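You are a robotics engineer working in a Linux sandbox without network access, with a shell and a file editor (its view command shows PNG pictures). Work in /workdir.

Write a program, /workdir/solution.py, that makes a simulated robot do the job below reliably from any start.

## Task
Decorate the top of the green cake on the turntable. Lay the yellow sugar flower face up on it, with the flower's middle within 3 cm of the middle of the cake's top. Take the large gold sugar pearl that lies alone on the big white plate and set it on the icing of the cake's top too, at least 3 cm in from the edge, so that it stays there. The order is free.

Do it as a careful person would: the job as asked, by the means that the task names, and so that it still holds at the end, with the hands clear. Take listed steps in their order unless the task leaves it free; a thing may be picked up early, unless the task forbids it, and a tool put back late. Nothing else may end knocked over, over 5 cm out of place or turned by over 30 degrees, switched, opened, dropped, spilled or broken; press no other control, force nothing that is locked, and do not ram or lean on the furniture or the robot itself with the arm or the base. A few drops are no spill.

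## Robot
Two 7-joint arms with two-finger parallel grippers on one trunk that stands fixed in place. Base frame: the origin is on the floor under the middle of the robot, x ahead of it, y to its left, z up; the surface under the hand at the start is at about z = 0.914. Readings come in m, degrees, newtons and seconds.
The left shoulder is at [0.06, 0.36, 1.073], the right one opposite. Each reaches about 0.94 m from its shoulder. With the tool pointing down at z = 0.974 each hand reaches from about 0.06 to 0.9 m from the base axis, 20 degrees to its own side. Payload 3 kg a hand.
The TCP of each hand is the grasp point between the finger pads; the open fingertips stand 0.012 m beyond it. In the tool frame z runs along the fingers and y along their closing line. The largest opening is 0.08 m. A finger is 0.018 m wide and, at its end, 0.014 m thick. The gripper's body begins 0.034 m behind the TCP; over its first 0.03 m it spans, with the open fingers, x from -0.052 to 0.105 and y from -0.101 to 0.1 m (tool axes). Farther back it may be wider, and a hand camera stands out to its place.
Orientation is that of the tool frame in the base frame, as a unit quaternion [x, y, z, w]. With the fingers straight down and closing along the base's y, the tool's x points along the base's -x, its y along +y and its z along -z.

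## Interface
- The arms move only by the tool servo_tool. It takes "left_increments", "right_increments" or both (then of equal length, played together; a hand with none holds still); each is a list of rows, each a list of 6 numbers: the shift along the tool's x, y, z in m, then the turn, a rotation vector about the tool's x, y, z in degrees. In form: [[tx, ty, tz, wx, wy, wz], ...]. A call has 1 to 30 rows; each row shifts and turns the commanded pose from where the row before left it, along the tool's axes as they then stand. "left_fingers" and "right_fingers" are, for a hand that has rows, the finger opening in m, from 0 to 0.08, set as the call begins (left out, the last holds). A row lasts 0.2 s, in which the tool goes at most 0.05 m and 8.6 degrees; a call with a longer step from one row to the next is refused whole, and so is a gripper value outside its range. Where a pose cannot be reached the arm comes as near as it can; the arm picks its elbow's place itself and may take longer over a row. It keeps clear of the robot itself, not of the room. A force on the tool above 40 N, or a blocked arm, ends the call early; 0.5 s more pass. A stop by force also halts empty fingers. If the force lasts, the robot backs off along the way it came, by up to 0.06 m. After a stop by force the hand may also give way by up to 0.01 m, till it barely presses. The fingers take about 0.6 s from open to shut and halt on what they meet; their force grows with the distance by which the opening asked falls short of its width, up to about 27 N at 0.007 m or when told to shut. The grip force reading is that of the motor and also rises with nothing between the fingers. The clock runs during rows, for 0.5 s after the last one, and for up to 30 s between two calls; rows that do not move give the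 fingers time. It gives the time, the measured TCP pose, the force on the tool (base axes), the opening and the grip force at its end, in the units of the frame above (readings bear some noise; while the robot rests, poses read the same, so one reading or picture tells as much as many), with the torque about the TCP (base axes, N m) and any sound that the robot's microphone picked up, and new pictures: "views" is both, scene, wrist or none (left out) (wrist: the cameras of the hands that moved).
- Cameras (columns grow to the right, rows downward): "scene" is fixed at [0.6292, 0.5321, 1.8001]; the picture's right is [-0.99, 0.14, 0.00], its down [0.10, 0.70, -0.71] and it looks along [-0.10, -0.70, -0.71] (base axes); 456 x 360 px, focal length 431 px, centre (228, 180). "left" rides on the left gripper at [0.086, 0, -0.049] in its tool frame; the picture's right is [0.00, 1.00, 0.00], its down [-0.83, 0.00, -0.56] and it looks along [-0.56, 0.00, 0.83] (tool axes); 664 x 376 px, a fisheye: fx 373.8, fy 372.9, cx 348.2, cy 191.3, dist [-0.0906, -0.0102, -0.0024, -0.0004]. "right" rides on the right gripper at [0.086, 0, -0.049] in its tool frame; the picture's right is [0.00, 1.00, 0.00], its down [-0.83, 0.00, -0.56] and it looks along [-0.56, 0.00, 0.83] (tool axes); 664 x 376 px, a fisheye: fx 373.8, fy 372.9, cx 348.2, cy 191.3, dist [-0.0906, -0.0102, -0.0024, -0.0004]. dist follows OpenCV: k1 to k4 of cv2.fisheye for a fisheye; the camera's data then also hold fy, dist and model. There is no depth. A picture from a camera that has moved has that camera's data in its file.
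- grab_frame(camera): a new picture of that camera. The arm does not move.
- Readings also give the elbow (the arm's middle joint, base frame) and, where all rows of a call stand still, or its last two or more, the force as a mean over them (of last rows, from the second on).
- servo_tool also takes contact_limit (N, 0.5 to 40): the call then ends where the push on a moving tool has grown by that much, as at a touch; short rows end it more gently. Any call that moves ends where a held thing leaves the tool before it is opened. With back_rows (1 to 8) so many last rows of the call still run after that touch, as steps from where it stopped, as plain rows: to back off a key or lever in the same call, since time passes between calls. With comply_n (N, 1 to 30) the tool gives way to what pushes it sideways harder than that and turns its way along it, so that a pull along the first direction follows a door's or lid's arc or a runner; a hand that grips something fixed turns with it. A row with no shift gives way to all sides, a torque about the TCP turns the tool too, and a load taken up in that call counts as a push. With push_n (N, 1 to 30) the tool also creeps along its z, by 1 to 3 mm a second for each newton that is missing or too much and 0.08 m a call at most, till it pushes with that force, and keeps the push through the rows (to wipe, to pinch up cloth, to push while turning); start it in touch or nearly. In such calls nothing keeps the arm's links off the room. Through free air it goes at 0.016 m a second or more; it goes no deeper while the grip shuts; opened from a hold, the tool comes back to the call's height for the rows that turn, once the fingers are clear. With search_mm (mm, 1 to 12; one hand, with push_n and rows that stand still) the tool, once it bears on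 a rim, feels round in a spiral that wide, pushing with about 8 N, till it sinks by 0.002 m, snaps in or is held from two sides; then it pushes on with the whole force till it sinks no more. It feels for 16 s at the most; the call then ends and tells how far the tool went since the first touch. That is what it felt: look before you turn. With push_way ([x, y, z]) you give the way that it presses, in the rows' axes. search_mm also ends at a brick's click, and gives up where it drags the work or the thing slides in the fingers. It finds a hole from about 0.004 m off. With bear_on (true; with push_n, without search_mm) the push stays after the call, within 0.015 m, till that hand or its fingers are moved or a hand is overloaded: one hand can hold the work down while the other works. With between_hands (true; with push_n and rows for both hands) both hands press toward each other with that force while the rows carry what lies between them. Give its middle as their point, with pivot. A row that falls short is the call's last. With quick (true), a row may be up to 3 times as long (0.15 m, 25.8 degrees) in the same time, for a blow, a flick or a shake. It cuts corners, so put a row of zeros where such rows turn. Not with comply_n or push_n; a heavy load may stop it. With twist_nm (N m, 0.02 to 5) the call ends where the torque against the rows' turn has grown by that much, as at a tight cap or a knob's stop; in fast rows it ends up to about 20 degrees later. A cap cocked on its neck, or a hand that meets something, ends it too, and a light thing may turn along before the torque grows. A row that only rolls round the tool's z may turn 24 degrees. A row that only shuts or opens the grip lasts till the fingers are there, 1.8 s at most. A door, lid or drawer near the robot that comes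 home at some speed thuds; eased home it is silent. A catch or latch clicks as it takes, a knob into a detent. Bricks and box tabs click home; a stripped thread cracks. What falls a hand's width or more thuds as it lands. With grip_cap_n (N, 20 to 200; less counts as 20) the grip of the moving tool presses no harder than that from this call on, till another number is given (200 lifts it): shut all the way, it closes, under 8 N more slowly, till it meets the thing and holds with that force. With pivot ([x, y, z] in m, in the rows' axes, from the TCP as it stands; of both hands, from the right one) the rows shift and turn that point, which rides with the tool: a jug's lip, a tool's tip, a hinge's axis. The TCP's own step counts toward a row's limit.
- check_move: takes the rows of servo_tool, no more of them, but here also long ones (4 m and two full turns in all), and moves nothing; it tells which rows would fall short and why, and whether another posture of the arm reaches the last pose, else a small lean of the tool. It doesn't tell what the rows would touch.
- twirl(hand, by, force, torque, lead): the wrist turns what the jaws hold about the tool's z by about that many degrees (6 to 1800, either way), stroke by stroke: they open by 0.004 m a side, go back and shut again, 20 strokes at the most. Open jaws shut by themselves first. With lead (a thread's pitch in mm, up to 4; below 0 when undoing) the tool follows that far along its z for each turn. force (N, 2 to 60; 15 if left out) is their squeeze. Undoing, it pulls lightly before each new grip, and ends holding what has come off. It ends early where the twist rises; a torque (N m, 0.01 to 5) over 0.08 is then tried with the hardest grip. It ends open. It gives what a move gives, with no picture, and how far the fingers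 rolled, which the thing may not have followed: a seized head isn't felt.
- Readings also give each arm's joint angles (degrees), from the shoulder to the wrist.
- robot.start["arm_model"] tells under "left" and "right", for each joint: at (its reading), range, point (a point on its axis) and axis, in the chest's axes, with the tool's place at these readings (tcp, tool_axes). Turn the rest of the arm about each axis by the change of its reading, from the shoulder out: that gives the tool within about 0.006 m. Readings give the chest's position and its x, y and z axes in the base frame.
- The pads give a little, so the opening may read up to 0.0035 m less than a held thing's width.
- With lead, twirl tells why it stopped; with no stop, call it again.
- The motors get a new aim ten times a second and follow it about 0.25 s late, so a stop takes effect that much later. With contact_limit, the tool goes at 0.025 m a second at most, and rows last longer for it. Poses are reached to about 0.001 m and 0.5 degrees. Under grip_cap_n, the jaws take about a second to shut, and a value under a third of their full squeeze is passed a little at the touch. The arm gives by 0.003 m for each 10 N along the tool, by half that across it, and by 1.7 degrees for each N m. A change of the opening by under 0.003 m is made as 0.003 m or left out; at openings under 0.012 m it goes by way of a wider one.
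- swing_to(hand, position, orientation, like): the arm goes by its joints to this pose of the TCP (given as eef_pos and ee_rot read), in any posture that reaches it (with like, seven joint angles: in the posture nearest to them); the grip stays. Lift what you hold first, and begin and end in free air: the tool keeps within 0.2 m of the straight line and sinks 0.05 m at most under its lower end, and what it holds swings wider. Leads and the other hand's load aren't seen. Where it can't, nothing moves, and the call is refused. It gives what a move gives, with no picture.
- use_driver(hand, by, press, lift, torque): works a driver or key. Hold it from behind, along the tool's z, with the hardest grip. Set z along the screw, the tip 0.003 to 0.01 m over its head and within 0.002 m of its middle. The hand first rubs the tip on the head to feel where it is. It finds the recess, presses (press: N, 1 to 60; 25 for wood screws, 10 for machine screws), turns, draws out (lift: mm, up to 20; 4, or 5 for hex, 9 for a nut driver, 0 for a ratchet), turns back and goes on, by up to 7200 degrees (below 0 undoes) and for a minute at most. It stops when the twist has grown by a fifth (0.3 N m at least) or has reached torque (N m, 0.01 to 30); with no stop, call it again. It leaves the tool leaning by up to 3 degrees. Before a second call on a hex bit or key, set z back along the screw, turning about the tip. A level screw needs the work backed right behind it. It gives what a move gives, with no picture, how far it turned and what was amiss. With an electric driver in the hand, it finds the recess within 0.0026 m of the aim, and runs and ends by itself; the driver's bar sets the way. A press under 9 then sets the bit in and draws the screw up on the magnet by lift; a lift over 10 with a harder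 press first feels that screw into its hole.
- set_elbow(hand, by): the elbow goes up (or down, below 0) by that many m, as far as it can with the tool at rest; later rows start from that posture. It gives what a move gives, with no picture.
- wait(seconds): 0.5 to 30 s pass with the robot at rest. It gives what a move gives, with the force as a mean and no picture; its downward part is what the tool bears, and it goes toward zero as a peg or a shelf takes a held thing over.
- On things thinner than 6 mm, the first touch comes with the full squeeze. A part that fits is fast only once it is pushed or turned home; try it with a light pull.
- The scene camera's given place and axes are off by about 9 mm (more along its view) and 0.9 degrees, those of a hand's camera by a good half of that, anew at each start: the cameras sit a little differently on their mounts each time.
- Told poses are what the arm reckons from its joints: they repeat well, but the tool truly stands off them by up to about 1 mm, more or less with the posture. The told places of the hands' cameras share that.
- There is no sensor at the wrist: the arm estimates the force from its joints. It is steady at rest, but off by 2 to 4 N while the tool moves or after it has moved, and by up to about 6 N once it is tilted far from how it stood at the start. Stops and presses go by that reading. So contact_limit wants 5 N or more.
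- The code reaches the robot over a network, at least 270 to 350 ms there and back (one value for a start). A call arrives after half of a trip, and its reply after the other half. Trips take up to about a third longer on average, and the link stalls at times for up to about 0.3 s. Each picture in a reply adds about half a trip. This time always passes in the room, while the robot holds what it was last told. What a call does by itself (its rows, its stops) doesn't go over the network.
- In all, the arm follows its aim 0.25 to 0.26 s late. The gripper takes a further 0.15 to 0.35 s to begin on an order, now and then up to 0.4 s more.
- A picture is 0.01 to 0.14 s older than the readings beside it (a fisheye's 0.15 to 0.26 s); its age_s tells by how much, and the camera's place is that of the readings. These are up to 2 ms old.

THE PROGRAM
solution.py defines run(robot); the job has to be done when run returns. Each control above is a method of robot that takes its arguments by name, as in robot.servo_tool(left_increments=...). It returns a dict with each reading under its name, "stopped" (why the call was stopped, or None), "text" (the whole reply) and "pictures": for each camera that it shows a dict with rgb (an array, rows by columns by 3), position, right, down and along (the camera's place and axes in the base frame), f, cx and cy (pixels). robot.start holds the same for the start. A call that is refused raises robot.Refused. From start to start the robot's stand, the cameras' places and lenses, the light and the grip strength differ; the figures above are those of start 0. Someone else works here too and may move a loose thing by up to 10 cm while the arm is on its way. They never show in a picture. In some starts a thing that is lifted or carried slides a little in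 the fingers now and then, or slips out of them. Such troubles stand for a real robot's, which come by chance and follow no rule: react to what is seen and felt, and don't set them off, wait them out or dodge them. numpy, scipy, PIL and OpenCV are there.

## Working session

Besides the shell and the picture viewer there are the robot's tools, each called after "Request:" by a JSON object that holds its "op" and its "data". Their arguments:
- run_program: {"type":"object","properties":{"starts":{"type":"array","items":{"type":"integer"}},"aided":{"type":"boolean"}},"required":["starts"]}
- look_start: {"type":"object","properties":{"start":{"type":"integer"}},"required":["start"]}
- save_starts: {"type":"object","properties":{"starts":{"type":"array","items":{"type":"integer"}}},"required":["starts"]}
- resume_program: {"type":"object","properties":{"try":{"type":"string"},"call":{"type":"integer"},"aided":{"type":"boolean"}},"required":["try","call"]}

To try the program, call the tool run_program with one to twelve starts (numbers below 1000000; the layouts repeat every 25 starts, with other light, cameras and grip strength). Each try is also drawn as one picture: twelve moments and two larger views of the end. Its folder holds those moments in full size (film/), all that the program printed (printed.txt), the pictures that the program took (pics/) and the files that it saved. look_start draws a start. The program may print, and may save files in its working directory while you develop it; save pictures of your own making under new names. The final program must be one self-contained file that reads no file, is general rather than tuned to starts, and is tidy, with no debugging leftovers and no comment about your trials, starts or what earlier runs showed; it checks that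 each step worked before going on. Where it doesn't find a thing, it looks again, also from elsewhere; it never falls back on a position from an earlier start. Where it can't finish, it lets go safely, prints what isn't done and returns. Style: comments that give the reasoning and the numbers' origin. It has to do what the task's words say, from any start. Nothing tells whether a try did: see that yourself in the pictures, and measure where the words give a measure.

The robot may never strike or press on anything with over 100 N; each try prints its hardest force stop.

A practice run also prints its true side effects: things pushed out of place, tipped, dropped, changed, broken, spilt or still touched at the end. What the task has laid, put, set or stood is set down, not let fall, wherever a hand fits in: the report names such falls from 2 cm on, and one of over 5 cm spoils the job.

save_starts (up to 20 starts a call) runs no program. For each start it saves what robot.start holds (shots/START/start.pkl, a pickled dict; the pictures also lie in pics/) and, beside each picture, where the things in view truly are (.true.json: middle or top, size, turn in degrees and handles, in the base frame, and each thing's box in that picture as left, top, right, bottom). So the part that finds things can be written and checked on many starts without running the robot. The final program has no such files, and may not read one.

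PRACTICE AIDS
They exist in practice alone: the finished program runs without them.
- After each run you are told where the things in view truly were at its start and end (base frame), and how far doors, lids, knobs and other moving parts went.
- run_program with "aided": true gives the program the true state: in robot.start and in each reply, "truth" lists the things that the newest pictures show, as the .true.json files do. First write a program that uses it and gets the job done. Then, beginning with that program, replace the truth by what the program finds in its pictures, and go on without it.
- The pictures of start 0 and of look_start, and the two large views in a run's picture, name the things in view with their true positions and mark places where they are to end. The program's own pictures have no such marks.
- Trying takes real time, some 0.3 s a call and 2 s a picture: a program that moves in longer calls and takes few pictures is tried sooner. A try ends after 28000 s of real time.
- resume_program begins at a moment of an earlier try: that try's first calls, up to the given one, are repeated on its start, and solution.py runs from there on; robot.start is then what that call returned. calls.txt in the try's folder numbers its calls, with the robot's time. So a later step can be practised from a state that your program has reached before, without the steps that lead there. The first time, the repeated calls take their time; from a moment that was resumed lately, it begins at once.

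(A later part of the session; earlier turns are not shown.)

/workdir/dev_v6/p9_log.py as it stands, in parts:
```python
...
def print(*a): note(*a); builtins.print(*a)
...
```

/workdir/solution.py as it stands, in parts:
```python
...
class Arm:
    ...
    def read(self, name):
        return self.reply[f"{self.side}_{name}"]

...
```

Request:
{"op": "run_program", "data": {"starts": [0,1,2,4,5,6,7,10,11,17,18,19], "aided": true}}

```text
start 0: the program ran to its end; ended at 434 s after 318 calls; force stops 0; side effects: big pearl was dropped, not set down; picture: runs/032_start0/film.png
truly, at the start (base frame, m): yellow sugar flower middle [0.54, -0.1, 0.918], turned -90.0 degrees; cake top top [0.835, -0.147, 1.197], turned -90.0 degrees; large gold pearl middle [0.51, 0.11, 0.927], turned -90.0 degrees
truly, at the end (base frame, m): yellow sugar flower middle [0.825, -0.151, 1.201], turned -162.0 degrees; cake top top [0.835, -0.146, 1.197], turned -87.0 degrees; large gold pearl middle [0.795, -0.109, 1.204], turned -140.0 degrees
truly, parts that move: wide black brush bristles turns from 0 (shut) to 55 (open) degrees: 0.4 at the start, 0.4 to 0.4 on the way, 0.4 at the end; wooden paint brush bristles turns from 0 (shut) to 55 (open) degrees: 0.3 at the start, 0.3 to 0.3 on the way, 0.3 at the end; turntable platter turns from 0 (shut) to 360 (open) degrees: 0 at the start, -0.1 to 2.7 on the way, 2.6 at the end; top tool cabinet drawer slides from 0 (shut) to 475 (open) mm: 0 at the start, 0 to 0 on the way, 0 at the end; fine red brush bristles turns from 0 (shut) to 55 (open) degrees: 0.3 at the start, 0.3 to 0.3 on the way, 0.3 at the end; third wall cupboard cupboard door turns from 0 (shut) to 94 (open) degrees: 0 at the start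, 0 to 0 on the way, 0 at the end
Setback: the grip on the pearl has gone.
Setback: the grip on the pearl has gone.
Setback: the flower does not lie as it should.
Setback: the flower does not lie as it should.
Done: the flower and the pearl lie on the cake.

start 1: the program ran to its end; ended at 435 s after 339 calls; force stops 0; side effects: flower tipped; flower was dropped, not set down; big pearl was dropped, not set down; yellow sugar flower was let fall 26 cm into its place; picture: runs/032_start1/film.png
truly, at the start (base frame, m): yellow sugar flower middle [0.49, -0.1, 0.918], turned -90.0 degrees; cake top top [0.785, -0.147, 1.197], turned -90.0 degrees; large gold pearl middle [0.46, 0.11, 0.927], turned -90.0 degrees
truly, at the end (base frame, m): yellow sugar flower middle [0.711, -0.178, 0.931], turned -91.0 degrees; cake top top [0.785, -0.147, 1.197], turned -90.0 degrees; large gold pearl middle [0.747, -0.108, 1.204], turned -127.0 degrees; top tool cabinet drawer middle [0.502, 0.485, 0.779], slid to 0.0 (shut 0.0, open 0.475)
truly, parts that move: top tool cabinet drawer slides from 0 (shut) to 475 (open) mm: 0 at the start, 0 to 0 on the way, 0 at the end; wide black brush bristles turns from 0 (shut) to 55 (open) degrees: 0.4 at the start, 0.4 to 0.4 on the way, 0.4 at the end; wooden paint brush bristles turns from 0 (shut) to 55 (open) degrees: 0.3 at the start, 0.3 to 0.3 on the way, 0.3 at the end; turntable platter turns from 0 (shut) to 360 (open) degrees: 0 at the start, 0 to 0.4 on the way, 0.3 at the end; fine red brush bristles turns from 0 (shut) to 55 (open) degrees: 0.3 at the start, 0.3 to 0.3 on the way, 0.3 at the end; third wall cupboard cupboard door turns from 0 (shut) to 94 (open) degrees: 0 at the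 start, 0 to 0 on the way, 0 at the end
Setback: the grip on the pearl has gone.
Setback: a move was cut short (stopped in row 9 (right hand): the held thing left the tool; the commanded pose is now the measured one).
Setback: the flower is not between the fingers.
Setback: the flower is not between the fingers.
Setback: the hand cannot get at the flower.
Setback: the hand cannot get at the flower.
Setback: the hand cannot get at the flower.
Setback: the hand cannot get at the flower.
Setback: the hand cannot get at the flower.
Setback: the hand cannot get at the flower.
Setback: the hand cannot get at the flower.
Setback: the hand cannot get at the flower.
Setback: the hand cannot get at the flower.
Setback: the hand cannot get at the flower.
Not done: the flower is not in its place on the cake.

start 2: the program ran to its end; ended at 815 s after 673 calls; force stops 0; side effects: big pearl was dropped, not set down; flower was dropped, not set down; large gold pearl was let fall 17 cm into its place; picture: runs/032_start2/film.png
truly, at the start (base frame, m): yellow sugar flower middle [0.54, -0.05, 0.918], turned -90.0 degrees; cake top top [0.835, -0.097, 1.197], turned -90.0 degrees; large gold pearl middle [0.51, 0.16, 0.927], turned -90.0 degrees
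truly, at the end (base frame, m): yellow sugar flower middle [0.823, -0.101, 1.201], turned -90.0 degrees; cake top top [0.835, -0.097, 1.197], turned -90.0 degrees; large gold pearl middle [0.692, -0.082, 1.05], turned -145.0 degrees; top tool cabinet drawer middle [0.552, 0.535, 0.779], slid to 0.0 (shut 0.0, open 0.475); wide black brush middle [0.614, 0.388, 0.919], turned -86.0 degrees
truly, parts that move: top tool cabinet drawer slides from 0 (shut) to 475 (open) mm: 0 at the start, 0 to 0 on the way, 0 at the end; wide black brush bristles turns from 0 (shut) to 55 (open) degrees: 0.4 at the start, 0.4 to 0.4 on the way, 0.4 at the end; turntable platter turns from 0 (shut) to 360 (open) degrees: 0 at the start, -0.1 to 0 on the way, -0.1 at the end; wooden paint brush bristles turns from 0 (shut) to 55 (open) degrees: 0.3 at the start, 0.3 to 0.3 on the way, 0.3 at the end; fine red brush bristles turns from 0 (shut) to 55 (open) degrees: 0.3 at the start, 0.3 to 0.3 on the way, 0.3 at the end; third wall cupboard cupboard door turns from 0 (shut) to 94 (open) degrees: 0 at the start, 0 to 0 on the way, 0 at the end
Setback: the grip on the pearl has gone.
Setback: the grip on the pearl has gone.
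Setback: the pearl is not to be seen.
Setback: the pearl is not to be seen.
Setback: the pearl is not to be seen.
Setback: the pearl is not to be seen.
Setback: the flower is no longer where it was.
Setback: the flower is not between the fingers.
Setback: the flower is not between the fingers.
Setback: there is no clear way past the cake.
Setback: the pearl is not to be seen.
Setback: the pearl is not to be seen.
Setback: the pearl is not to be seen.
Setback: the pearl is not to be seen.
Setback: the pearl is not to be seen.
Setback: the pearl is not to be seen.
Not done: the pearl is not in its place on the cake.

start 4: the program ran to its end; ended at 647 s after 544 calls; force stops 0; side effects: flower tipped; flower was dropped, not set down; big pearl was dropped, not set down; yellow sugar flower was let fall 29 cm into its place; picture: runs/032_start4/film.png
truly, at the start (base frame, m): yellow sugar flower middle [0.49, -0.1, 0.918], turned -90.0 degrees; cake top top [0.785, -0.146, 1.197], turned -90.0 degrees
truly, at the end (base frame, m): yellow sugar flower middle [0.692, -0.199, 0.924], turned 61.0 degrees; cake top top [0.785, -0.146, 1.197], turned -90.0 degrees; top tool cabinet drawer middle [0.502, 0.485, 0.779], slid to 0.0 (shut 0.0, open 0.475)
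truly, parts that move: top tool cabinet drawer slides from 0 (shut) to 475 (open) mm: 0 at the start, 0 to 0 on the way, 0 at the end; wide black brush bristles turns from 0 (shut) to 55 (open) degrees: 0.4 at the start, 0.4 to 0.4 on the way, 0.4 at the end; turntable platter turns from 0 (shut) to 360 (open) degrees: 0 at the start, 0 to 0.2 on the way, 0.1 at the end; wooden paint brush bristles turns from 0 (shut) to 55 (open) degrees: 0.3 at the start, 0.3 to 0.3 on the way, 0.3 at the end; fine red brush bristles turns from 0 (shut) to 55 (open) degrees: 0.3 at the start, 0.3 to 0.3 on the way, 0.3 at the end; third wall cupboard cupboard door turns from 0 (shut) to 94 (open) degrees: 0 at the start, 0 to 0 on the way, 0 at the end
Setback: the grip on the pearl has gone.
Setback: the grip on the pearl has gone.
Setback: the flower is not between the fingers.
Setback: the flower is not to be seen.
Setback: the flower is not to be seen.
Setback: the flower is not to be seen.
Setback: the flower is not to be seen.
Setback: the flower is not to be seen.
Setback: the flower is not to be seen.
Setback: the flower is not to be seen.
Setback: the flower is not to be seen.
Setback: the flower is not to be seen.
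Setback: the hand cannot get at the flower.
Setback: the flower is not to be seen.
Not done: the flower is not in its place on the cake.

start 5: the program ran to its end; ended at 802 s after 595 calls; force stops 0; side effects: big pearl on the floor; big pearl was dropped, not set down; flower was dropped, not set down; picture: runs/032_start5/film.png
truly, at the start (base frame, m): yellow sugar flower middle [0.49, -0.15, 0.918], turned -90.0 degrees; cake top top [0.785, -0.196, 1.197], turned -90.0 degrees; large gold pearl middle [0.46, 0.06, 0.927], turned -90.0 degrees
truly, at the end (base frame, m): yellow sugar flower middle [0.773, -0.202, 1.201], turned -89.0 degrees; cake top top [0.785, -0.196, 1.197], turned -90.0 degrees
truly, parts that move: wide black brush bristles turns from 0 (shut) to 55 (open) degrees: 0.4 at the start, 0.4 to 0.4 on the way, 0.4 at the end; wooden paint brush bristles turns from 0 (shut) to 55 (open) degrees: 0.3 at the start, 0.3 to 0.3 on the way, 0.3 at the end; turntable platter turns from 0 (shut) to 360 (open) degrees: 0 at the start, 0 to 0 on the way, 0 at the end; top tool cabinet drawer slides from 0 (shut) to 475 (open) mm: 0 at the start, 0 to 0 on the way, 0 at the end; fine red brush bristles turns from 0 (shut) to 55 (open) degrees: 0.3 at the start, 0.3 to 0.3 on the way, 0.3 at the end; third wall cupboard cupboard door turns from 0 (shut) to 94 (open) degrees: 0 at the start, 0 to 0 on the way, 0 at the end
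Setback: the grip on the pearl has gone.
Setback: the grip on the pearl has gone.
Setback: the pearl is not to be seen.
Setback: the pearl is not to be seen.
Setback: the pearl is not to be seen.
Setback: the pearl is not to be seen.
Setback: the flower is not between the fingers.
Setback: the flower is not between the fingers.
Setback: there is no clear way past the cake.
Setback: the pearl is not to be seen.
Setback: the pearl is not to be seen.
Setback: the pearl is not to be seen.
Setback: the pearl is not to be seen.
Setback: the pearl is not to be seen.
Setback: the pearl is not to be seen.
Not done: the pearl is not in its place on the cake.

start 6: the program ran to its end; ended at 753 s after 599 calls; force stops 0; side effects: big pearl on the floor; big pearl was dropped, not set down; flower was dropped, not set down; yellow sugar flower was let fall 18 cm into its place; picture: runs/032_start6/film.png
truly, at the start (base frame, m): yellow sugar flower middle [0.54, -0.1, 0.918], turned -90.0 degrees; cake top top [0.835, -0.147, 1.197], turned -90.0 degrees; large gold pearl middle [0.51, 0.11, 0.927], turned -90.0 degrees
truly, at the end (base frame, m): yellow sugar flower middle [0.662, -0.098, 0.918], turned -131.0 degrees; cake top top [0.835, -0.147, 1.197], turned -90.0 degrees
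truly, parts that move: wide black brush bristles turns from 0 (shut) to 55 (open) degrees: 0.4 at the start, 0.4 to 0.4 on the way, 0.4 at the end; turntable platter turns from 0 (shut) to 360 (open) degrees: 0 at the start, 0 to 0 on the way, 0 at the end; top tool cabinet drawer slides from 0 (shut) to 475 (open) mm: 0 at the start, 0 to 0 on the way, 0 at the end; fine red brush bristles turns from 0 (shut) to 55 (open) degrees: 0.3 at the start, 0.3 to 0.3 on the way, 0.3 at the end; wooden paint brush bristles turns from 0 (shut) to 55 (open) degrees: 0.3 at the start, 0.3 to 0.3 on the way, 0.3 at the end; third wall cupboard cupboard door turns from 0 (shut) to 94 (open) degrees: 0 at the start, 0 to 0 on the way, 0 at the end
Setback: the grip on the pearl has gone.
Setback: the pearl is not to be seen.
Setback: the pearl is not to be seen.
Setback: the pearl is not to be seen.
Setback: the pearl is not to be seen.
Setback: the pearl is not to be seen.
Setback: there is no clear way past the cake.
Setback: the hand cannot get at the flower.
Setback: the hand cannot get at the flower.
Setback: the hand cannot get at the flower.
Setback: the hand cannot get at the flower.
Setback: the hand cannot get at the flower.
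Setback: the pearl is not to be seen.
Setback: the pearl is not to be seen.
Setback: the pearl is not to be seen.
Setback: the pearl is not to be seen.
Setback: the hand cannot get at the flower.
Setback: the hand cannot get at the flower.
Setback: the hand cannot get at the flower.
Setback: the hand cannot get at the flower.
Setback: the pearl is not to be seen.
Setback: the pearl is not to be seen.
Setback: the hand cannot get at the flower.
Setback: the hand cannot get at the flower.
Not done: the pearl is not in its place on the cake.
Not done: the flower is not in its place on the cake.

start 7: the program ran to its end; ended at 678 s after 582 calls; force stops 0; side effects: flower was dropped, not set down; big pearl was dropped, not set down; yellow sugar flower was let fall 19 cm into its place; picture: runs/032_start7/film.png
truly, at the start (base frame, m): yellow sugar flower middle [0.49, -0.1, 0.918], turned -90.0 degrees; cake top top [0.785, -0.147, 1.197], turned -90.0 degrees; large gold pearl middle [0.46, 0.11, 0.927], turned -90.0 degrees
truly, at the end (base frame, m): yellow sugar flower middle [0.657, -0.143, 1.05], turned -108.0 degrees; cake top top [0.785, -0.147, 1.197], turned -90.0 degrees; top tool cabinet drawer middle [0.502, 0.485, 0.779], slid to 0.0 (shut 0.0, open 0.475)
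truly, parts that move: top tool cabinet drawer slides from 0 (shut) to 475 (open) mm: 0 at the start, 0 to 0 on the way, 0 at the end; wide black brush bristles turns from 0 (shut) to 55 (open) degrees: 0.4 at the start, 0.4 to 0.4 on the way, 0.4 at the end; turntable platter turns from 0 (shut) to 360 (open) degrees: 0 at the start, -0.1 to 0.1 on the way, 0.1 at the end; wooden paint brush bristles turns from 0 (shut) to 55 (open) degrees: 0.3 at the start, 0.3 to 0.3 on the way, 0.3 at the end; fine red brush bristles turns from 0 (shut) to 55 (open) degrees: 0.3 at the start, 0.3 to 0.3 on the way, 0.3 at the end; third wall cupboard cupboard door turns from 0 (shut) to 94 (open) degrees: 0 at the start, 0 to 0 on the way, 0 at the end
Setback: the grip on the pearl has gone.
Setback: the grip on the pearl has gone.
Setback: the flower does not lie as it should.
Setback: the flower is not between the fingers.
Setback: the flower is not to be seen.
Setback: the flower is not to be seen.
Setback: the flower is not to be seen.
Setback: the flower is not to be seen.
Setback: the flower is not to be seen.
Setback: the flower is not to be seen.
Setback: the flower is not to be seen.
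Setback: the flower is not to be seen.
Setback: the flower is not to be seen.
Setback: the flower is not to be seen.
Not done: the flower is not in its place on the cake.

start 10: the program ran to its end; ended at 406 s after 324 calls; force stops 0; side effects: flower tipped; flower was dropped, not set down; yellow sugar flower was let fall 24 cm into its place; picture: runs/032_start10/film.png
truly, at the start (base frame, m): yellow sugar flower middle [0.54, -0.15, 0.918], turned -90.0 degrees; cake top top [0.835, -0.197, 1.197], turned -90.0 degrees; large gold pearl middle [0.51, 0.06, 0.927], turned -90.0 degrees
truly, at the end (base frame, m): yellow sugar flower middle [0.694, -0.193, 0.918], turned -32.0 degrees; cake top top [0.835, -0.197, 1.197], turned -89.0 degrees; large gold pearl middle [0.784, -0.159, 1.204], turned -123.0 degrees
truly, parts that move: wide black brush bristles turns from 0 (shut) to 55 (open) degrees: 0.4 at the start, 0.4 to 0.4 on the way, 0.4 at the end; turntable platter turns from 0 (shut) to 360 (open) degrees: 0 at the start, 0 to 0.9 on the way, 0.7 at the end; wooden paint brush bristles turns from 0 (shut) to 55 (open) degrees: 0.3 at the start, 0.3 to 0.3 on the way, 0.3 at the end; top tool cabinet drawer slides from 0 (shut) to 475 (open) mm: 0 at the start, 0 to 0 on the way, 0 at the end; fine red brush bristles turns from 0 (shut) to 55 (open) degrees: 0.3 at the start, 0.3 to 0.3 on the way, 0.3 at the end; third wall cupboard cupboard door turns from 0 (shut) to 94 (open) degrees: 0 at the start, 0 to 0 on the way, 0 at the end
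Setback: the grip on the pearl has gone.
Setback: the flower is not between the fingers.
Setback: the flower does not lie as it should.
Setback: the flower does not lie as it should.
Setback: the hand cannot get at the flower.
Setback: the hand cannot get at the flower.
Setback: the hand cannot get at the flower.
Setback: the hand cannot get at the flower.
Setback: the hand cannot get at the flower.
Setback: the hand cannot get at the flower.
Setback: the hand cannot get at the flower.
Setback: the hand cannot get at the flower.
Setback: the hand cannot get at the flower.
Not done: the flower is not in its place on the cake.

start 11: the program ran to its end; ended at 401 s after 312 calls; force stops 0; side effects: big pearl was dropped, not set down; flower was dropped, not set down; picture: runs/032_start11/film.png
truly, at the start (base frame, m): yellow sugar flower middle [0.49, -0.15, 0.918], turned -90.0 degrees; cake top top [0.785, -0.197, 1.197], turned -90.0 degrees; large gold pearl middle [0.46, 0.06, 0.927], turned -90.0 degrees; green cake middle [0.785, -0.197, 1.122], turned -90.0 degrees; side plate middle [0.46, 0.06, 0.924], turned -90.0 degrees
truly, at the end (base frame, m): yellow sugar flower middle [0.774, -0.202, 1.201], turned -125.0 degrees; cake top top [0.785, -0.197, 1.197], turned -90.0 degrees; large gold pearl middle [0.748, -0.158, 1.204], turned -134.0 degrees; green cake middle [0.785, -0.197, 1.122], turned -90.0 degrees
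truly, parts that move: wide black brush bristles turns from 0 (shut) to 55 (open) degrees: 0.4 at the start, 0.4 to 0.4 on the way, 0.4 at the end; wooden paint brush bristles turns from 0 (shut) to 55 (open) degrees: 0.3 at the start, 0.3 to 0.3 on the way, 0.3 at the end; turntable platter turns from 0 (shut) to 360 (open) degrees: 0 at the start, -0.3 to 0 on the way, -0.3 at the end; top tool cabinet drawer slides from 0 (shut) to 475 (open) mm: 0 at the start, 0 to 0 on the way, 0 at the end; fine red brush bristles turns from 0 (shut) to 55 (open) degrees: 0.3 at the start, 0.3 to 0.3 on the way, 0.3 at the end; third wall cupboard cupboard door turns from 0 (shut) to 94 (open) degrees: 0 at the start, 0 to 0 on the way, 0 at the end
Setback: the grip on the pearl has gone.
Setback: the grip on the pearl has gone.
Setback: the flower is no longer where it was.
Setback: the flower is not between the fingers.
Setback: the flower does not lie as it should.
Done: the flower and the pearl lie on the cake.

start 17: the program ran to its end; ended at 689 s after 575 calls; force stops 0; side effects: flower was dropped, not set down; big pearl was dropped, not set down; yellow sugar flower was let fall 21 cm into its place; picture: runs/032_start17/film.png
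truly, at the start (base frame, m): yellow sugar flower middle [0.54, -0.05, 0.918], turned -90.0 degrees; cake top top [0.835, -0.097, 1.197], turned -90.0 degrees; large gold pearl middle [0.51, 0.16, 0.927], turned -90.0 degrees
truly, at the end (base frame, m): yellow sugar flower middle [0.712, -0.1, 1.05], turned -124.0 degrees; cake top top [0.835, -0.096, 1.197], turned -89.0 degrees; large gold pearl middle [0.797, -0.058, 1.204], turned -142.0 degrees; top tool cabinet drawer middle [0.552, 0.535, 0.779], slid to 0.0 (shut 0.0, open 0.475); wide black brush middle [0.614, 0.388, 0.919], turned -86.0 degrees
truly, parts that move: top tool cabinet drawer slides from 0 (shut) to 475 (open) mm: 0 at the start, 0 to 0 on the way, 0 at the end; wide black brush bristles turns from 0 (shut) to 55 (open) degrees: 0.4 at the start, 0.4 to 0.4 on the way, 0.4 at the end; wooden paint brush bristles turns from 0 (shut) to 55 (open) degrees: 0.3 at the start, 0.3 to 0.3 on the way, 0.3 at the end; turntable platter turns from 0 (shut) to 360 (open) degrees: 0 at the start, 0 to 0.8 on the way, 0.7 at the end; fine red brush bristles turns from 0 (shut) to 55 (open) degrees: 0.3 at the start, 0.3 to 0.3 on the way, 0.3 at the end; third wall cupboard cupboard door turns from 0 (shut) to 94 (open) degrees: 0 at the start, 0 to 0 on the way, 0 at the end; left base cupboard door turns from 0 (shut) to 108 (open) degrees: 0 at the start, 0 to 0 on the way, 0 at the end
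Setback: the grip on the pearl has gone.
Setback: the grip on the pearl has gone.
Setback: the flower is no longer where it was.
Setback: the flower does not lie as it should.
Setback: the flower is not between the fingers.
Setback: the flower is not to be seen.
Setback: the flower is not to be seen.
Setback: the flower is not to be seen.
Setback: the flower is not to be seen.
Setback: the flower is not to be seen.
Setback: the flower is not to be seen.
Setback: the flower is not to be seen.
Setback: the flower is not to be seen.
Setback: the flower is not to be seen.
Not done: the flower is not in its place on the cake.

start 18: the program ran to its end; ended at 710 s after 600 calls; force stops 0; side effects: flower was dropped, not set down; big pearl was dropped, not set down; yellow sugar flower was let fall 17 cm into its place; picture: runs/032_start18/film.png
truly, at the start (base frame, m): yellow sugar flower middle [0.54, -0.15, 0.918], turned -90.0 degrees; cake top top [0.835, -0.196, 1.197], turned -90.0 degrees; large gold pearl middle [0.51, 0.06, 0.927], turned -90.0 degrees
truly, at the end (base frame, m): yellow sugar flower middle [0.696, -0.202, 1.049], turned -45.0 degrees; cake top top [0.835, -0.196, 1.197], turned -90.0 degrees
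truly, parts that move: wide black brush bristles turns from 0 (shut) to 55 (open) degrees: 0.4 at the start, 0.4 to 0.4 on the way, 0.4 at the end; wooden paint brush bristles turns from 0 (shut) to 55 (open) degrees: 0.3 at the start, 0.3 to 0.3 on the way, 0.3 at the end; turntable platter turns from 0 (shut) to 360 (open) degrees: 0 at the start, 0 to 0.2 on the way, 0.1 at the end; top tool cabinet drawer slides from 0 (shut) to 475 (open) mm: 0 at the start, 0 to 0 on the way, 0 at the end; fine red brush bristles turns from 0 (shut) to 55 (open) degrees: 0.3 at the start, 0.3 to 0.3 on the way, 0.3 at the end; third wall cupboard cupboard door turns from 0 (shut) to 94 (open) degrees: 0 at the start, 0 to 0 on the way, 0 at the end; left base cupboard door turns from 0 (shut) to 108 (open) degrees: 0 at the start, 0 to 0 on the way, 0 at the end
Setback: the grip on the pearl has gone.
Setback: the grip on the pearl has gone.
Setback: the flower is not between the fingers.
Setback: the flower does not lie as it should.
Setback: the flower is not to be seen.
Setback: the flower is not to be seen.
Setback: the flower is not to be seen.
Setback: the flower is not to be seen.
Setback: the flower is not to be seen.
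Setback: the flower is not to be seen.
Setback: the flower is not to be seen.
Setback: the flower is not to be seen.
Setback: the flower is not to be seen.
Setback: the flower is not to be seen.
Not done: the flower is not in its place on the cake.

start 19: the program ran to its end; ended at 377 s after 315 calls; force stops 0; side effects: flower was dropped, not set down; yellow sugar flower was let fall 23 cm into its place; picture: runs/032_start19/film.png
truly, at the start (base frame, m): yellow sugar flower middle [0.49, -0.15, 0.918], turned -90.0 degrees; cake top top [0.785, -0.197, 1.197], turned -90.0 degrees
truly, at the end (base frame, m): yellow sugar flower middle [0.626, -0.161, 0.918], turned 148.0 degrees; cake top top [0.785, -0.197, 1.197], turned -90.0 degrees; large gold pearl middle [0.747, -0.156, 1.204], turned -115.0 degrees
truly, parts that move: wide black brush bristles turns from 0 (shut) to 55 (open) degrees: 0.4 at the start, 0.4 to 0.4 on the way, 0.4 at the end; turntable platter turns from 0 (shut) to 360 (open) degrees: 0 at the start, -0.5 to 0 on the way, -0.4 at the end; wooden paint brush bristles turns from 0 (shut) to 55 (open) degrees: 0.3 at the start, 0.3 to 0.3 on the way, 0.3 at the end; fine red brush bristles turns from 0 (shut) to 55 (open) degrees: 0.3 at the start, 0.3 to 0.3 on the way, 0.3 at the end; top tool cabinet drawer slides from 0 (shut) to 475 (open) mm: 0 at the start, 0 to 0 on the way, 0 at the end; third wall cupboard cupboard door turns from 0 (shut) to 94 (open) degrees: 0 at the start, 0 to 0 on the way, 0 at the end
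Setback: the grip on the pearl has gone.
Setback: the grip on the pearl has gone.
Setback: the flower is not between the fingers.
Setback: the hand cannot get at the flower.
Setback: the hand cannot get at the flower.
Setback: the hand cannot get at the flower.
Setback: the hand cannot get at the flower.
Setback: the hand cannot get at the flower.
Setback: the hand cannot get at the flower.
Setback: the hand cannot get at the flower.
Setback: the hand cannot get at the flower.
Setback: the hand cannot get at the flower.
Setback: the hand cannot get at the flower.
Setback: the hand cannot get at the flower.
Not done: the flower is not in its place on the cake.
```

```bash
cd /workdir; cp final_v1.py solution.py; python3 - <<'E'
import glob,re,numpy as np
for r in sorted(glob.glob('runs/032_*/log.txt')):
    L=open(r).read().split('\n'); out=[]; top=None; pend=None
    for l in L:
        m=re.search(r"TRUTH cake top \(\[(.*?)\]",l)
        if m and top is None: top=np.array(eval(m[1]))
        if l.startswith('DROP'):
            p=np.array([float(x) for x in l[l.index('[')+1:l.index(']')].split()]); out.append('\n    DROP%s %s'%(l[5],(p-top).round(3)))
        m=re.search(r'TRUTH (yel|lar).*?\(\[(.*?)\], (.*?), (.*?)\)',l)
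        if m and top is not None and out:
            p=np.array(eval(m[2]))-top
            if p[2]<0.012: out.append(f"{m[1][0]}({p[0]:.3f},{p[1]:.3f},{p[2]:.3f} t{m[4]})".replace('0.','.'))
        if l.startswith('Setback'): out.append('<'+l[9:40].replace('the ','')+'>')
    o=[]
    for x in out:
        if x not in o[-2:]: o.append(x)
    print(r[9:-8],*o)
E
```

```text
start0 
    DROP2 [-0.248  0.092  0.031] <grip on pearl has gone.> l(-.233,.066,-.276 t3) 
    DROP2 [-0.234  0.045  0.024] <grip on pearl has gone.> l(-.214,.022,-.276 t7) l(-.039,.039,.007 t6) 
    DROP3 [-0.085 -0.001  0.035] y(-.075,-.001,.004 t0) <flower does not lie as it s> y(-.075,.000,.004 t0) l(-.038,.039,.007 t6) 
    DROP3 [-0.045 -0.003  0.033] y(-.044,-.005,.004 t0) l(-.040,.038,.007 t6) <flower does not lie as it s> y(-.010,-.004,.004 t0)
start1 
    DROP1 [-0.337  0.248 -0.027] <grip on pearl has gone.> l(-.338,.250,-.270 t2) <a move was cut short (stopped i> l(-.336,.250,-.270 t30) l(-.038,.039,.007 t29) y(-.310,.036,-.279 t0) <flower is not between f> 
    DROP2 [-0.236  0.006  0.034] y(-.074,-.031,-.266 t165) <flower is not between f> <hand cannot get at flow>
start10 
    DROP3 [-0.059  0.036  0.032] <grip on pearl has gone.> l(-.050,.039,.007 t2) 
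    DROP2 [-0.212  0.007  0.037] y(-.189,-.004,-.279 t0) <flower is not between f> 
    DROP3 [-0.152 -0.     0.037] y(-.193,.012,-.279 t0) l(-.051,.038,.007 t2) <flower does not lie as it s> y(-.141,.004,-.279 t180) l(-.051,.038,.007 t2) <flower does not lie as it s> <hand cannot get at flow>
start11 
    DROP2 [-0.25   0.094  0.031] <grip on pearl has gone.> l(-.237,.073,-.276 t4) 
    DROP1 [-0.25   0.068 -0.169] <grip on pearl has gone.> l(-.250,.068,-.276 t12) l(-.037,.039,.007 t23) y(-.348,.005,-.279 t0) <flower is no longer where i> 
    DROP2 [-0.233 -0.001  0.035] y(-.202,.000,-.279 t0) <flower is not between f> l(-.060,-.426,-.272 t0) l(-.074,-.430,-.272 t0) l(-.037,.039,.007 t23) 
    DROP3 [-0.086 -0.003  0.035] y(-.079,-.003,.004 t0) l(-.037,.038,.007 t23) <flower does not lie as it s> y(-.011,-.005,.004 t0) l(-.037,.039,.007 t23)
start17 
    DROP1 [-0.335  0.248 -0.151] <grip on pearl has gone.> l(-.336,.247,-.270 t2) 
    DROP2 [-0.262  0.104  0.031] <grip on pearl has gone.> l(-.256,.094,-.276 t4) l(-.038,.039,.007 t15) y(-.368,.064,-.279 t0) <flower is no longer where i> 
    DROP3 [-0.104 -0.003  0.037] y(-.092,-.002,.004 t0) <flower does not lie as it s> 
    DROP1 [-0.118 -0.002  0.07 ] y(-.123,-.003,-.147 t0) <flower is not between f> <flower is not to be seen.>
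start18 
    DROP1 [-0.338  0.248 -0.175] <grip on pearl has gone.> l(-.338,.248,-.270 t1) 
    DROP2 [-0.274  0.118  0.031] <grip on pearl has gone.> l(-.264,.103,-.276 t3) y(-.357,.041,-.279 t0) l(-.038,.039,.007 t9) 
    DROP2 [-0.274  0.013  0.032] y(-.248,.007,-.279 t0) <flower is not between f> 
    DROP3 [-0.042 -0.004  0.035] y(-.139,-.006,-.148 t173) <flower does not lie as it s> <flower is not to be seen.>
start19 
    DROP3 [-0.084  0.028  0.037] <grip on pearl has gone.> l(-.080,.032,.007 t4) 
    DROP2 [-0.174  0.007  0.049] <grip on pearl has gone.> l(-.202,-.001,-.276 t16) l(-.038,.041,.007 t21) 
    DROP2 [-0.236  0.017  0.036] y(-.159,.036,-.279 t0) <flower is not between f> <hand cannot get at flow>
start2 
    DROP2 [-0.232  0.061  0.034] <grip on pearl has gone.> l(-.218,.037,-.276 t5) 
    DROP3 [-0.15   0.013  0.037] <grip on pearl has gone.> l(-.143,.014,-.147 t18) <pearl is not to be seen.> y(-.277,.133,-.279 t0) <flower is no longer where i> 
    DROP2 [-0.245  0.075  0.029] y(-.232,.055,-.279 t0) <flower is not between f> 
    DROP1 [-0.249  0.049 -0.074] y(-.251,.049,-.279 t0) <flower is not between f> <there is no clear way past > y(-.012,-.004,.004 t0) l(-.143,.015,-.147 t18) <pearl is not to be seen.>
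start4 
    DROP2 [-0.269  0.128  0.03 ] <grip on pearl has gone.> l(-.256,.104,-.276 t6) 
    DROP2 [-0.251  0.075  0.025] <grip on pearl has gone.> l(-.230,.041,-.276 t16) l(-.038,.039,.007 t17) 
    DROP2 [-0.242  0.014  0.032] y(-.093,-.053,-.273 t155) <flower is not between f> <flower is not to be seen.> <hand cannot get at flow>
start5 
    DROP1 [-0.336  0.246 -0.05 ] <grip on pearl has gone.> l(-.336,.246,-.270 t1) 
    DROP3 [-0.171  0.006  0.037] <grip on pearl has gone.> l(-2.518,.268,-1.190 t31) l(-3.071,.416,-1.190 t109) <pearl is not to be seen.> l(-.073,-.431,-.272 t0) l(-.083,-.455,-.272 t0) l(-.072,-.446,-.272 t0) l(-.060,-.426,-.272 t0) l(-.063,-.459,-.272 t0) l(-.050,-.453,-.272 t0) <pearl is not to be seen.> 
    DROP2 [-0.279  0.031  0.025] y(-.257,.020,-.279 t0) <flower is not between f> 
    DROP2 [-0.219  0.005  0.034] y(-.185,-.007,-.279 t0) <flower is not between f> <there is no clear way past > y(-.012,-.006,.004 t0) l(-.073,-.431,-.272 t0) l(-.083,-.455,-.272 t0) l(-.072,-.446,-.272 t0) l(-.060,-.426,-.272 t0) l(-.063,-.459,-.272 t0) l(-.050,-.453,-.272 t0) <pearl is not to be seen.> l(-.073,-.431,-.272 t0) l(-.083,-.455,-.272 t0) l(-.072,-.446,-.272 t0) l(-.060,-.426,-.272 t0) l(-.063,-.459,-.272 t0) l(-.050,-.453,-.272 t0) <pearl is not to be seen.> l(-.073,-.431,-.272 t0) l(-.083,-.455,-.272 t0) l(-.072,-.446,-.272 t0) l(-.060,-.426,-.272 t0) l(-.063,-.459,-.272 t0) l(-.050,-.453,-.272 t0) <pearl is not to be seen.> l(-.073,-.431,-.272 t0) l(-.083,-.455,-.272 t0) l(-.072,-.446,-.272 t0) l(-.060,-.426,-.272 t0) l(-.063,-.459,-.272 t0) l(-.050,-.453,-.272 t0) <pearl is not to be seen.>
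start6 
    DROP3 [-0.165  0.008  0.037] <grip on pearl has gone.> y(-.315,.058,-.279 t0) <pearl is not to be seen.> 
    DROP3 [-0.119 -0.002  0.035] <there is no clear way past > y(-.173,.049,-.279 t0) <hand cannot get at flow> <pearl is not to be seen.>
start7 
    DROP2 [-0.31   0.196  0.021] <grip on pearl has gone.> l(-.317,.281,-.270 t142) 
    DROP1 [-0.324  0.267 -0.098] <grip on pearl has gone.> l(-.324,.268,-.270 t141) l(-.037,.038,.007 t144) 
    DROP3 [-0.046 -0.005  0.033] y(-.034,-.005,.004 t0) <flower does not lie as it s> 
    DROP2 [-0.108  0.005  0.058] y(-.128,.004,-.147 t0) <flower is not between f> <flower is not to be seen.>
```

```bash
cd /workdir; python3 - <<'E'
import glob,re,numpy as np
n=0
for r in sorted(glob.glob('runs/0*/log.txt')):
    T=open(r).read()
    if 'DROP' in T: continue
    n+=1
    L=T.split('\n'); top=None; last=''
    for i,l in enumerate(L):
        m=re.search(r"TRUTH cake top \(\[(.*?)\]",l)
        if m and top is None: top=np.array(eval(m[1]))
        if l.startswith('pinch'): last=l.split()[1]
        if l.startswith('Setback') and re.search('left the tool|has gone|not between',l):
            prev=[x for x in L[:i] if x.startswith('   .')][-1]
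            p=np.array(eval(re.search(r'(\[.*?\])',prev)[1]))
            land=''
            for x in L[i-3:i+40]:
                m=re.search(r'TRUTH (yel|lar).*?\(\[(.*?)\], (.*?), (.*?)\)',x)
                if m and m[1][0]=={'flower':'y','pearl':'l'}.get(last) and top is not None and eval(m[2])[2]<1.21: land=str((np.array(eval(m[2]))-top).round(3))+' t'+m[4]; break
            print(r[5:-8],last,l[9:30],(p-top).round(3) if top is not None else p,'->',land,'|',L[-2][:20])
print(n)
E
```

```text
019_start1 pearl a move was cut short  [-0.212  0.02   0.036] -> [-0.211  0.054 -0.276] t30 | Done: the flower and
019_start26 flower the flower is not bet [-0.199  0.001  0.037] -> [-0.314  0.035 -0.279] t0 | Done: the flower and
020_start20 flower the flower is not bet [-0.194 -0.001  0.039] -> [-0.249 -0.133 -0.278] t11 | Not done: the flower
75
```

```bash
cd /workdir; cat dev/mont.py; for s in 17 7 2; do echo == $s; grep -nE "pic |Setback|DROP" runs/032_start$s/log.txt | awk '/DROP/{c++} c>=2' | cut -c1-50 | tr '\n' ' ' | sed 's/  */ /g' | cut -c1-1400; echo; done
```

```text
import sys,pickle,cv2,numpy as np
L=pickle.load(open(sys.argv[1]+'/log.pkl','rb'))
idx=[int(a) for a in sys.argv[2:]] or range(len(L))
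ims=[]
for k in idx:
    tag,c,p=L[k][:3]
    im=np.zeros((376,664,3),np.uint8);r=p['rgb'][::-1,::-1,::-1] if c!='scene' else p['rgb'][...,::-1];im[:r.shape[0],:r.shape[1]]=r;cv2.putText(im,f'{k} {tag} {c}',(5,15),0,0.5,(0,0,255));ims.append(im)
while len(ims)%3: ims.append(ims[0]*0)
cv2.imwrite('/tmp/a.png',np.vstack([np.hstack(ims[i:i+3]) for i in range(0,len(ims),3)]))
== 17
91:DROP 2 [0.5726 0.0065 1.2279] 95:Setback: the grip on the pearl has gone. 96: pic 17 right 107: pic 18 right 109: pic 19 right 111: pic 20 right 125: pic 21 right 135: pic 22 right 162: pic 23 right 167: pic 24 right 169: pic 25 right 171: pic 26 right 173:Setback: the flower is no longer where it was. 178: pic 27 right 180: pic 28 right 182: pic 29 right 197: pic 30 right 207: pic 31 right 211:DROP 3 [ 0.7311 -0.0997 1.2338] 229: pic 32 right 232:Setback: the flower does not lie as it should. 237: pic 33 right 239: pic 34 right 242: pic 35 right 255: pic 36 right 263:DROP 1 [ 0.7165 -0.0993 1.2671] 268: pic 37 right 274:Setback: the flower is not between the fingers 275: pic 38 right 285: pic 39 right 287: pic 40 right 289: pic 41 right 292: pic 42 right 294: pic 43 right 296: pic 44 right 298: pic 45 right 300: pic 46 right 302: pic 47 right 303: pic 48 left 304: pic 49 scene 305:Setback: the flower is not to be seen. 310: pic 50 right 312: pic 51 right 314: pic 52 right 317: pic 53 right 319: pic 54 right 321: pic 55 right 323: pic 56 right 325: pic 57 right 327: pic 58 right 328: pic 59 left 329: pic 60 scene 330:Setback: the flower is not to be seen. 335: pic 61 right 337: pic 62 right 339: pic 63 right 342: pic 64 right 344: pic 65 right 346: pic 66 right 348: pic 67 right 350: pic 68 right 352: pic 69 right 353: pic 70 left 354: pic 71 scene 355:Setback: the flower is

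== 7
95:DROP 1 [0.4607 0.1202 1.0988] 99:Setback: the grip on the pearl has gone. 100: pic 17 right 111: pic 18 right 113: pic 19 right 115: pic 20 right 127: pic 21 right 137: pic 22 right 153: pic 23 right 157: pic 24 right 159: pic 25 right 161: pic 26 right 175: pic 27 right 185: pic 28 right 189:DROP 3 [ 0.739 -0.1518 1.2296] 211: pic 29 right 214:Setback: the flower does not lie as it should. 219: pic 30 right 221: pic 31 right 224: pic 32 right 238: pic 33 right 248:DROP 2 [ 0.6774 -0.1422 1.2548] 252: pic 34 right 258:Setback: the flower is not between the fingers 259: pic 35 right 269: pic 36 right 271: pic 37 right 273: pic 38 right 275: pic 39 right 277: pic 40 right 279: pic 41 right 281: pic 42 right 283: pic 43 right 285: pic 44 right 286: pic 45 left 287: pic 46 scene 288:Setback: the flower is not to be seen. 293: pic 47 right 295: pic 48 right 297: pic 49 right 299: pic 50 right 301: pic 51 right 303: pic 52 right 305: pic 53 right 307: pic 54 right 309: pic 55 right 310: pic 56 left 311: pic 57 scene 312:Setback: the flower is not to be seen. 317: pic 58 right 319: pic 59 right 321: pic 60 right 323: pic 61 right 325: pic 62 right 327: pic 63 right 329: pic 64 right 331: pic 65 right 333: pic 66 right 334: pic 67 left 335: pic 68 scene 336:Setback: the flower is not to be seen. 341: pic 69 right 343: pic 70 right 345: pic 71 right 347: pic 72 right 349: pic 73 righ

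== 2
103:DROP 3 [ 0.6849 -0.0839 1.2336] 107:Setback: the grip on the pearl has gone. 108: pic 18 right 119: pic 19 right 121: pic 20 right 124: pic 21 right 126: pic 22 right 128: pic 23 right 131: pic 24 right 133: pic 25 right 135: pic 26 right 137: pic 27 right 139: pic 28 right 140: pic 29 left 141: pic 30 scene 143: pic 31 right 144:Setback: the pearl is not to be seen. 149: pic 32 right 151: pic 33 right 154: pic 34 right 156: pic 35 right 158: pic 36 right 161: pic 37 right 163: pic 38 right 165: pic 39 right 167: pic 40 right 169: pic 41 right 170: pic 42 left 171: pic 43 scene 173: pic 44 right 174:Setback: the pearl is not to be seen. 179: pic 45 right 181: pic 46 right 184: pic 47 right 186: pic 48 right 188: pic 49 right 191: pic 50 right 193: pic 51 right 195: pic 52 right 197: pic 53 right 199: pic 54 right 200: pic 55 left 201: pic 56 scene 203: pic 57 right 204:Setback: the pearl is not to be seen. 209: pic 58 right 211: pic 59 right 213: pic 60 right 215: pic 61 right 218: pic 62 right 220: pic 63 right 222: pic 64 right 224: pic 65 right 226: pic 66 right 227: pic 67 left 228: pic 68 scene 230: pic 69 right 231:Setback: the pearl is not to be seen. 236: pic 70 right 238: pic 71 right 240: pic 72 right 242:Setback: the flower is no longer where it was. 247: pic 73 right 249: pic 74 right 251: pic 75 right 264: pic 76 right 273:DROP 2 [ 0.59 -0.0218 1.2257] 277: pic
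```

```bash
cd /workdir; python3 dev/mont.py runs/032_start17 39 40 41 42 43 44 45 46 47
```

```text
(no output)
```

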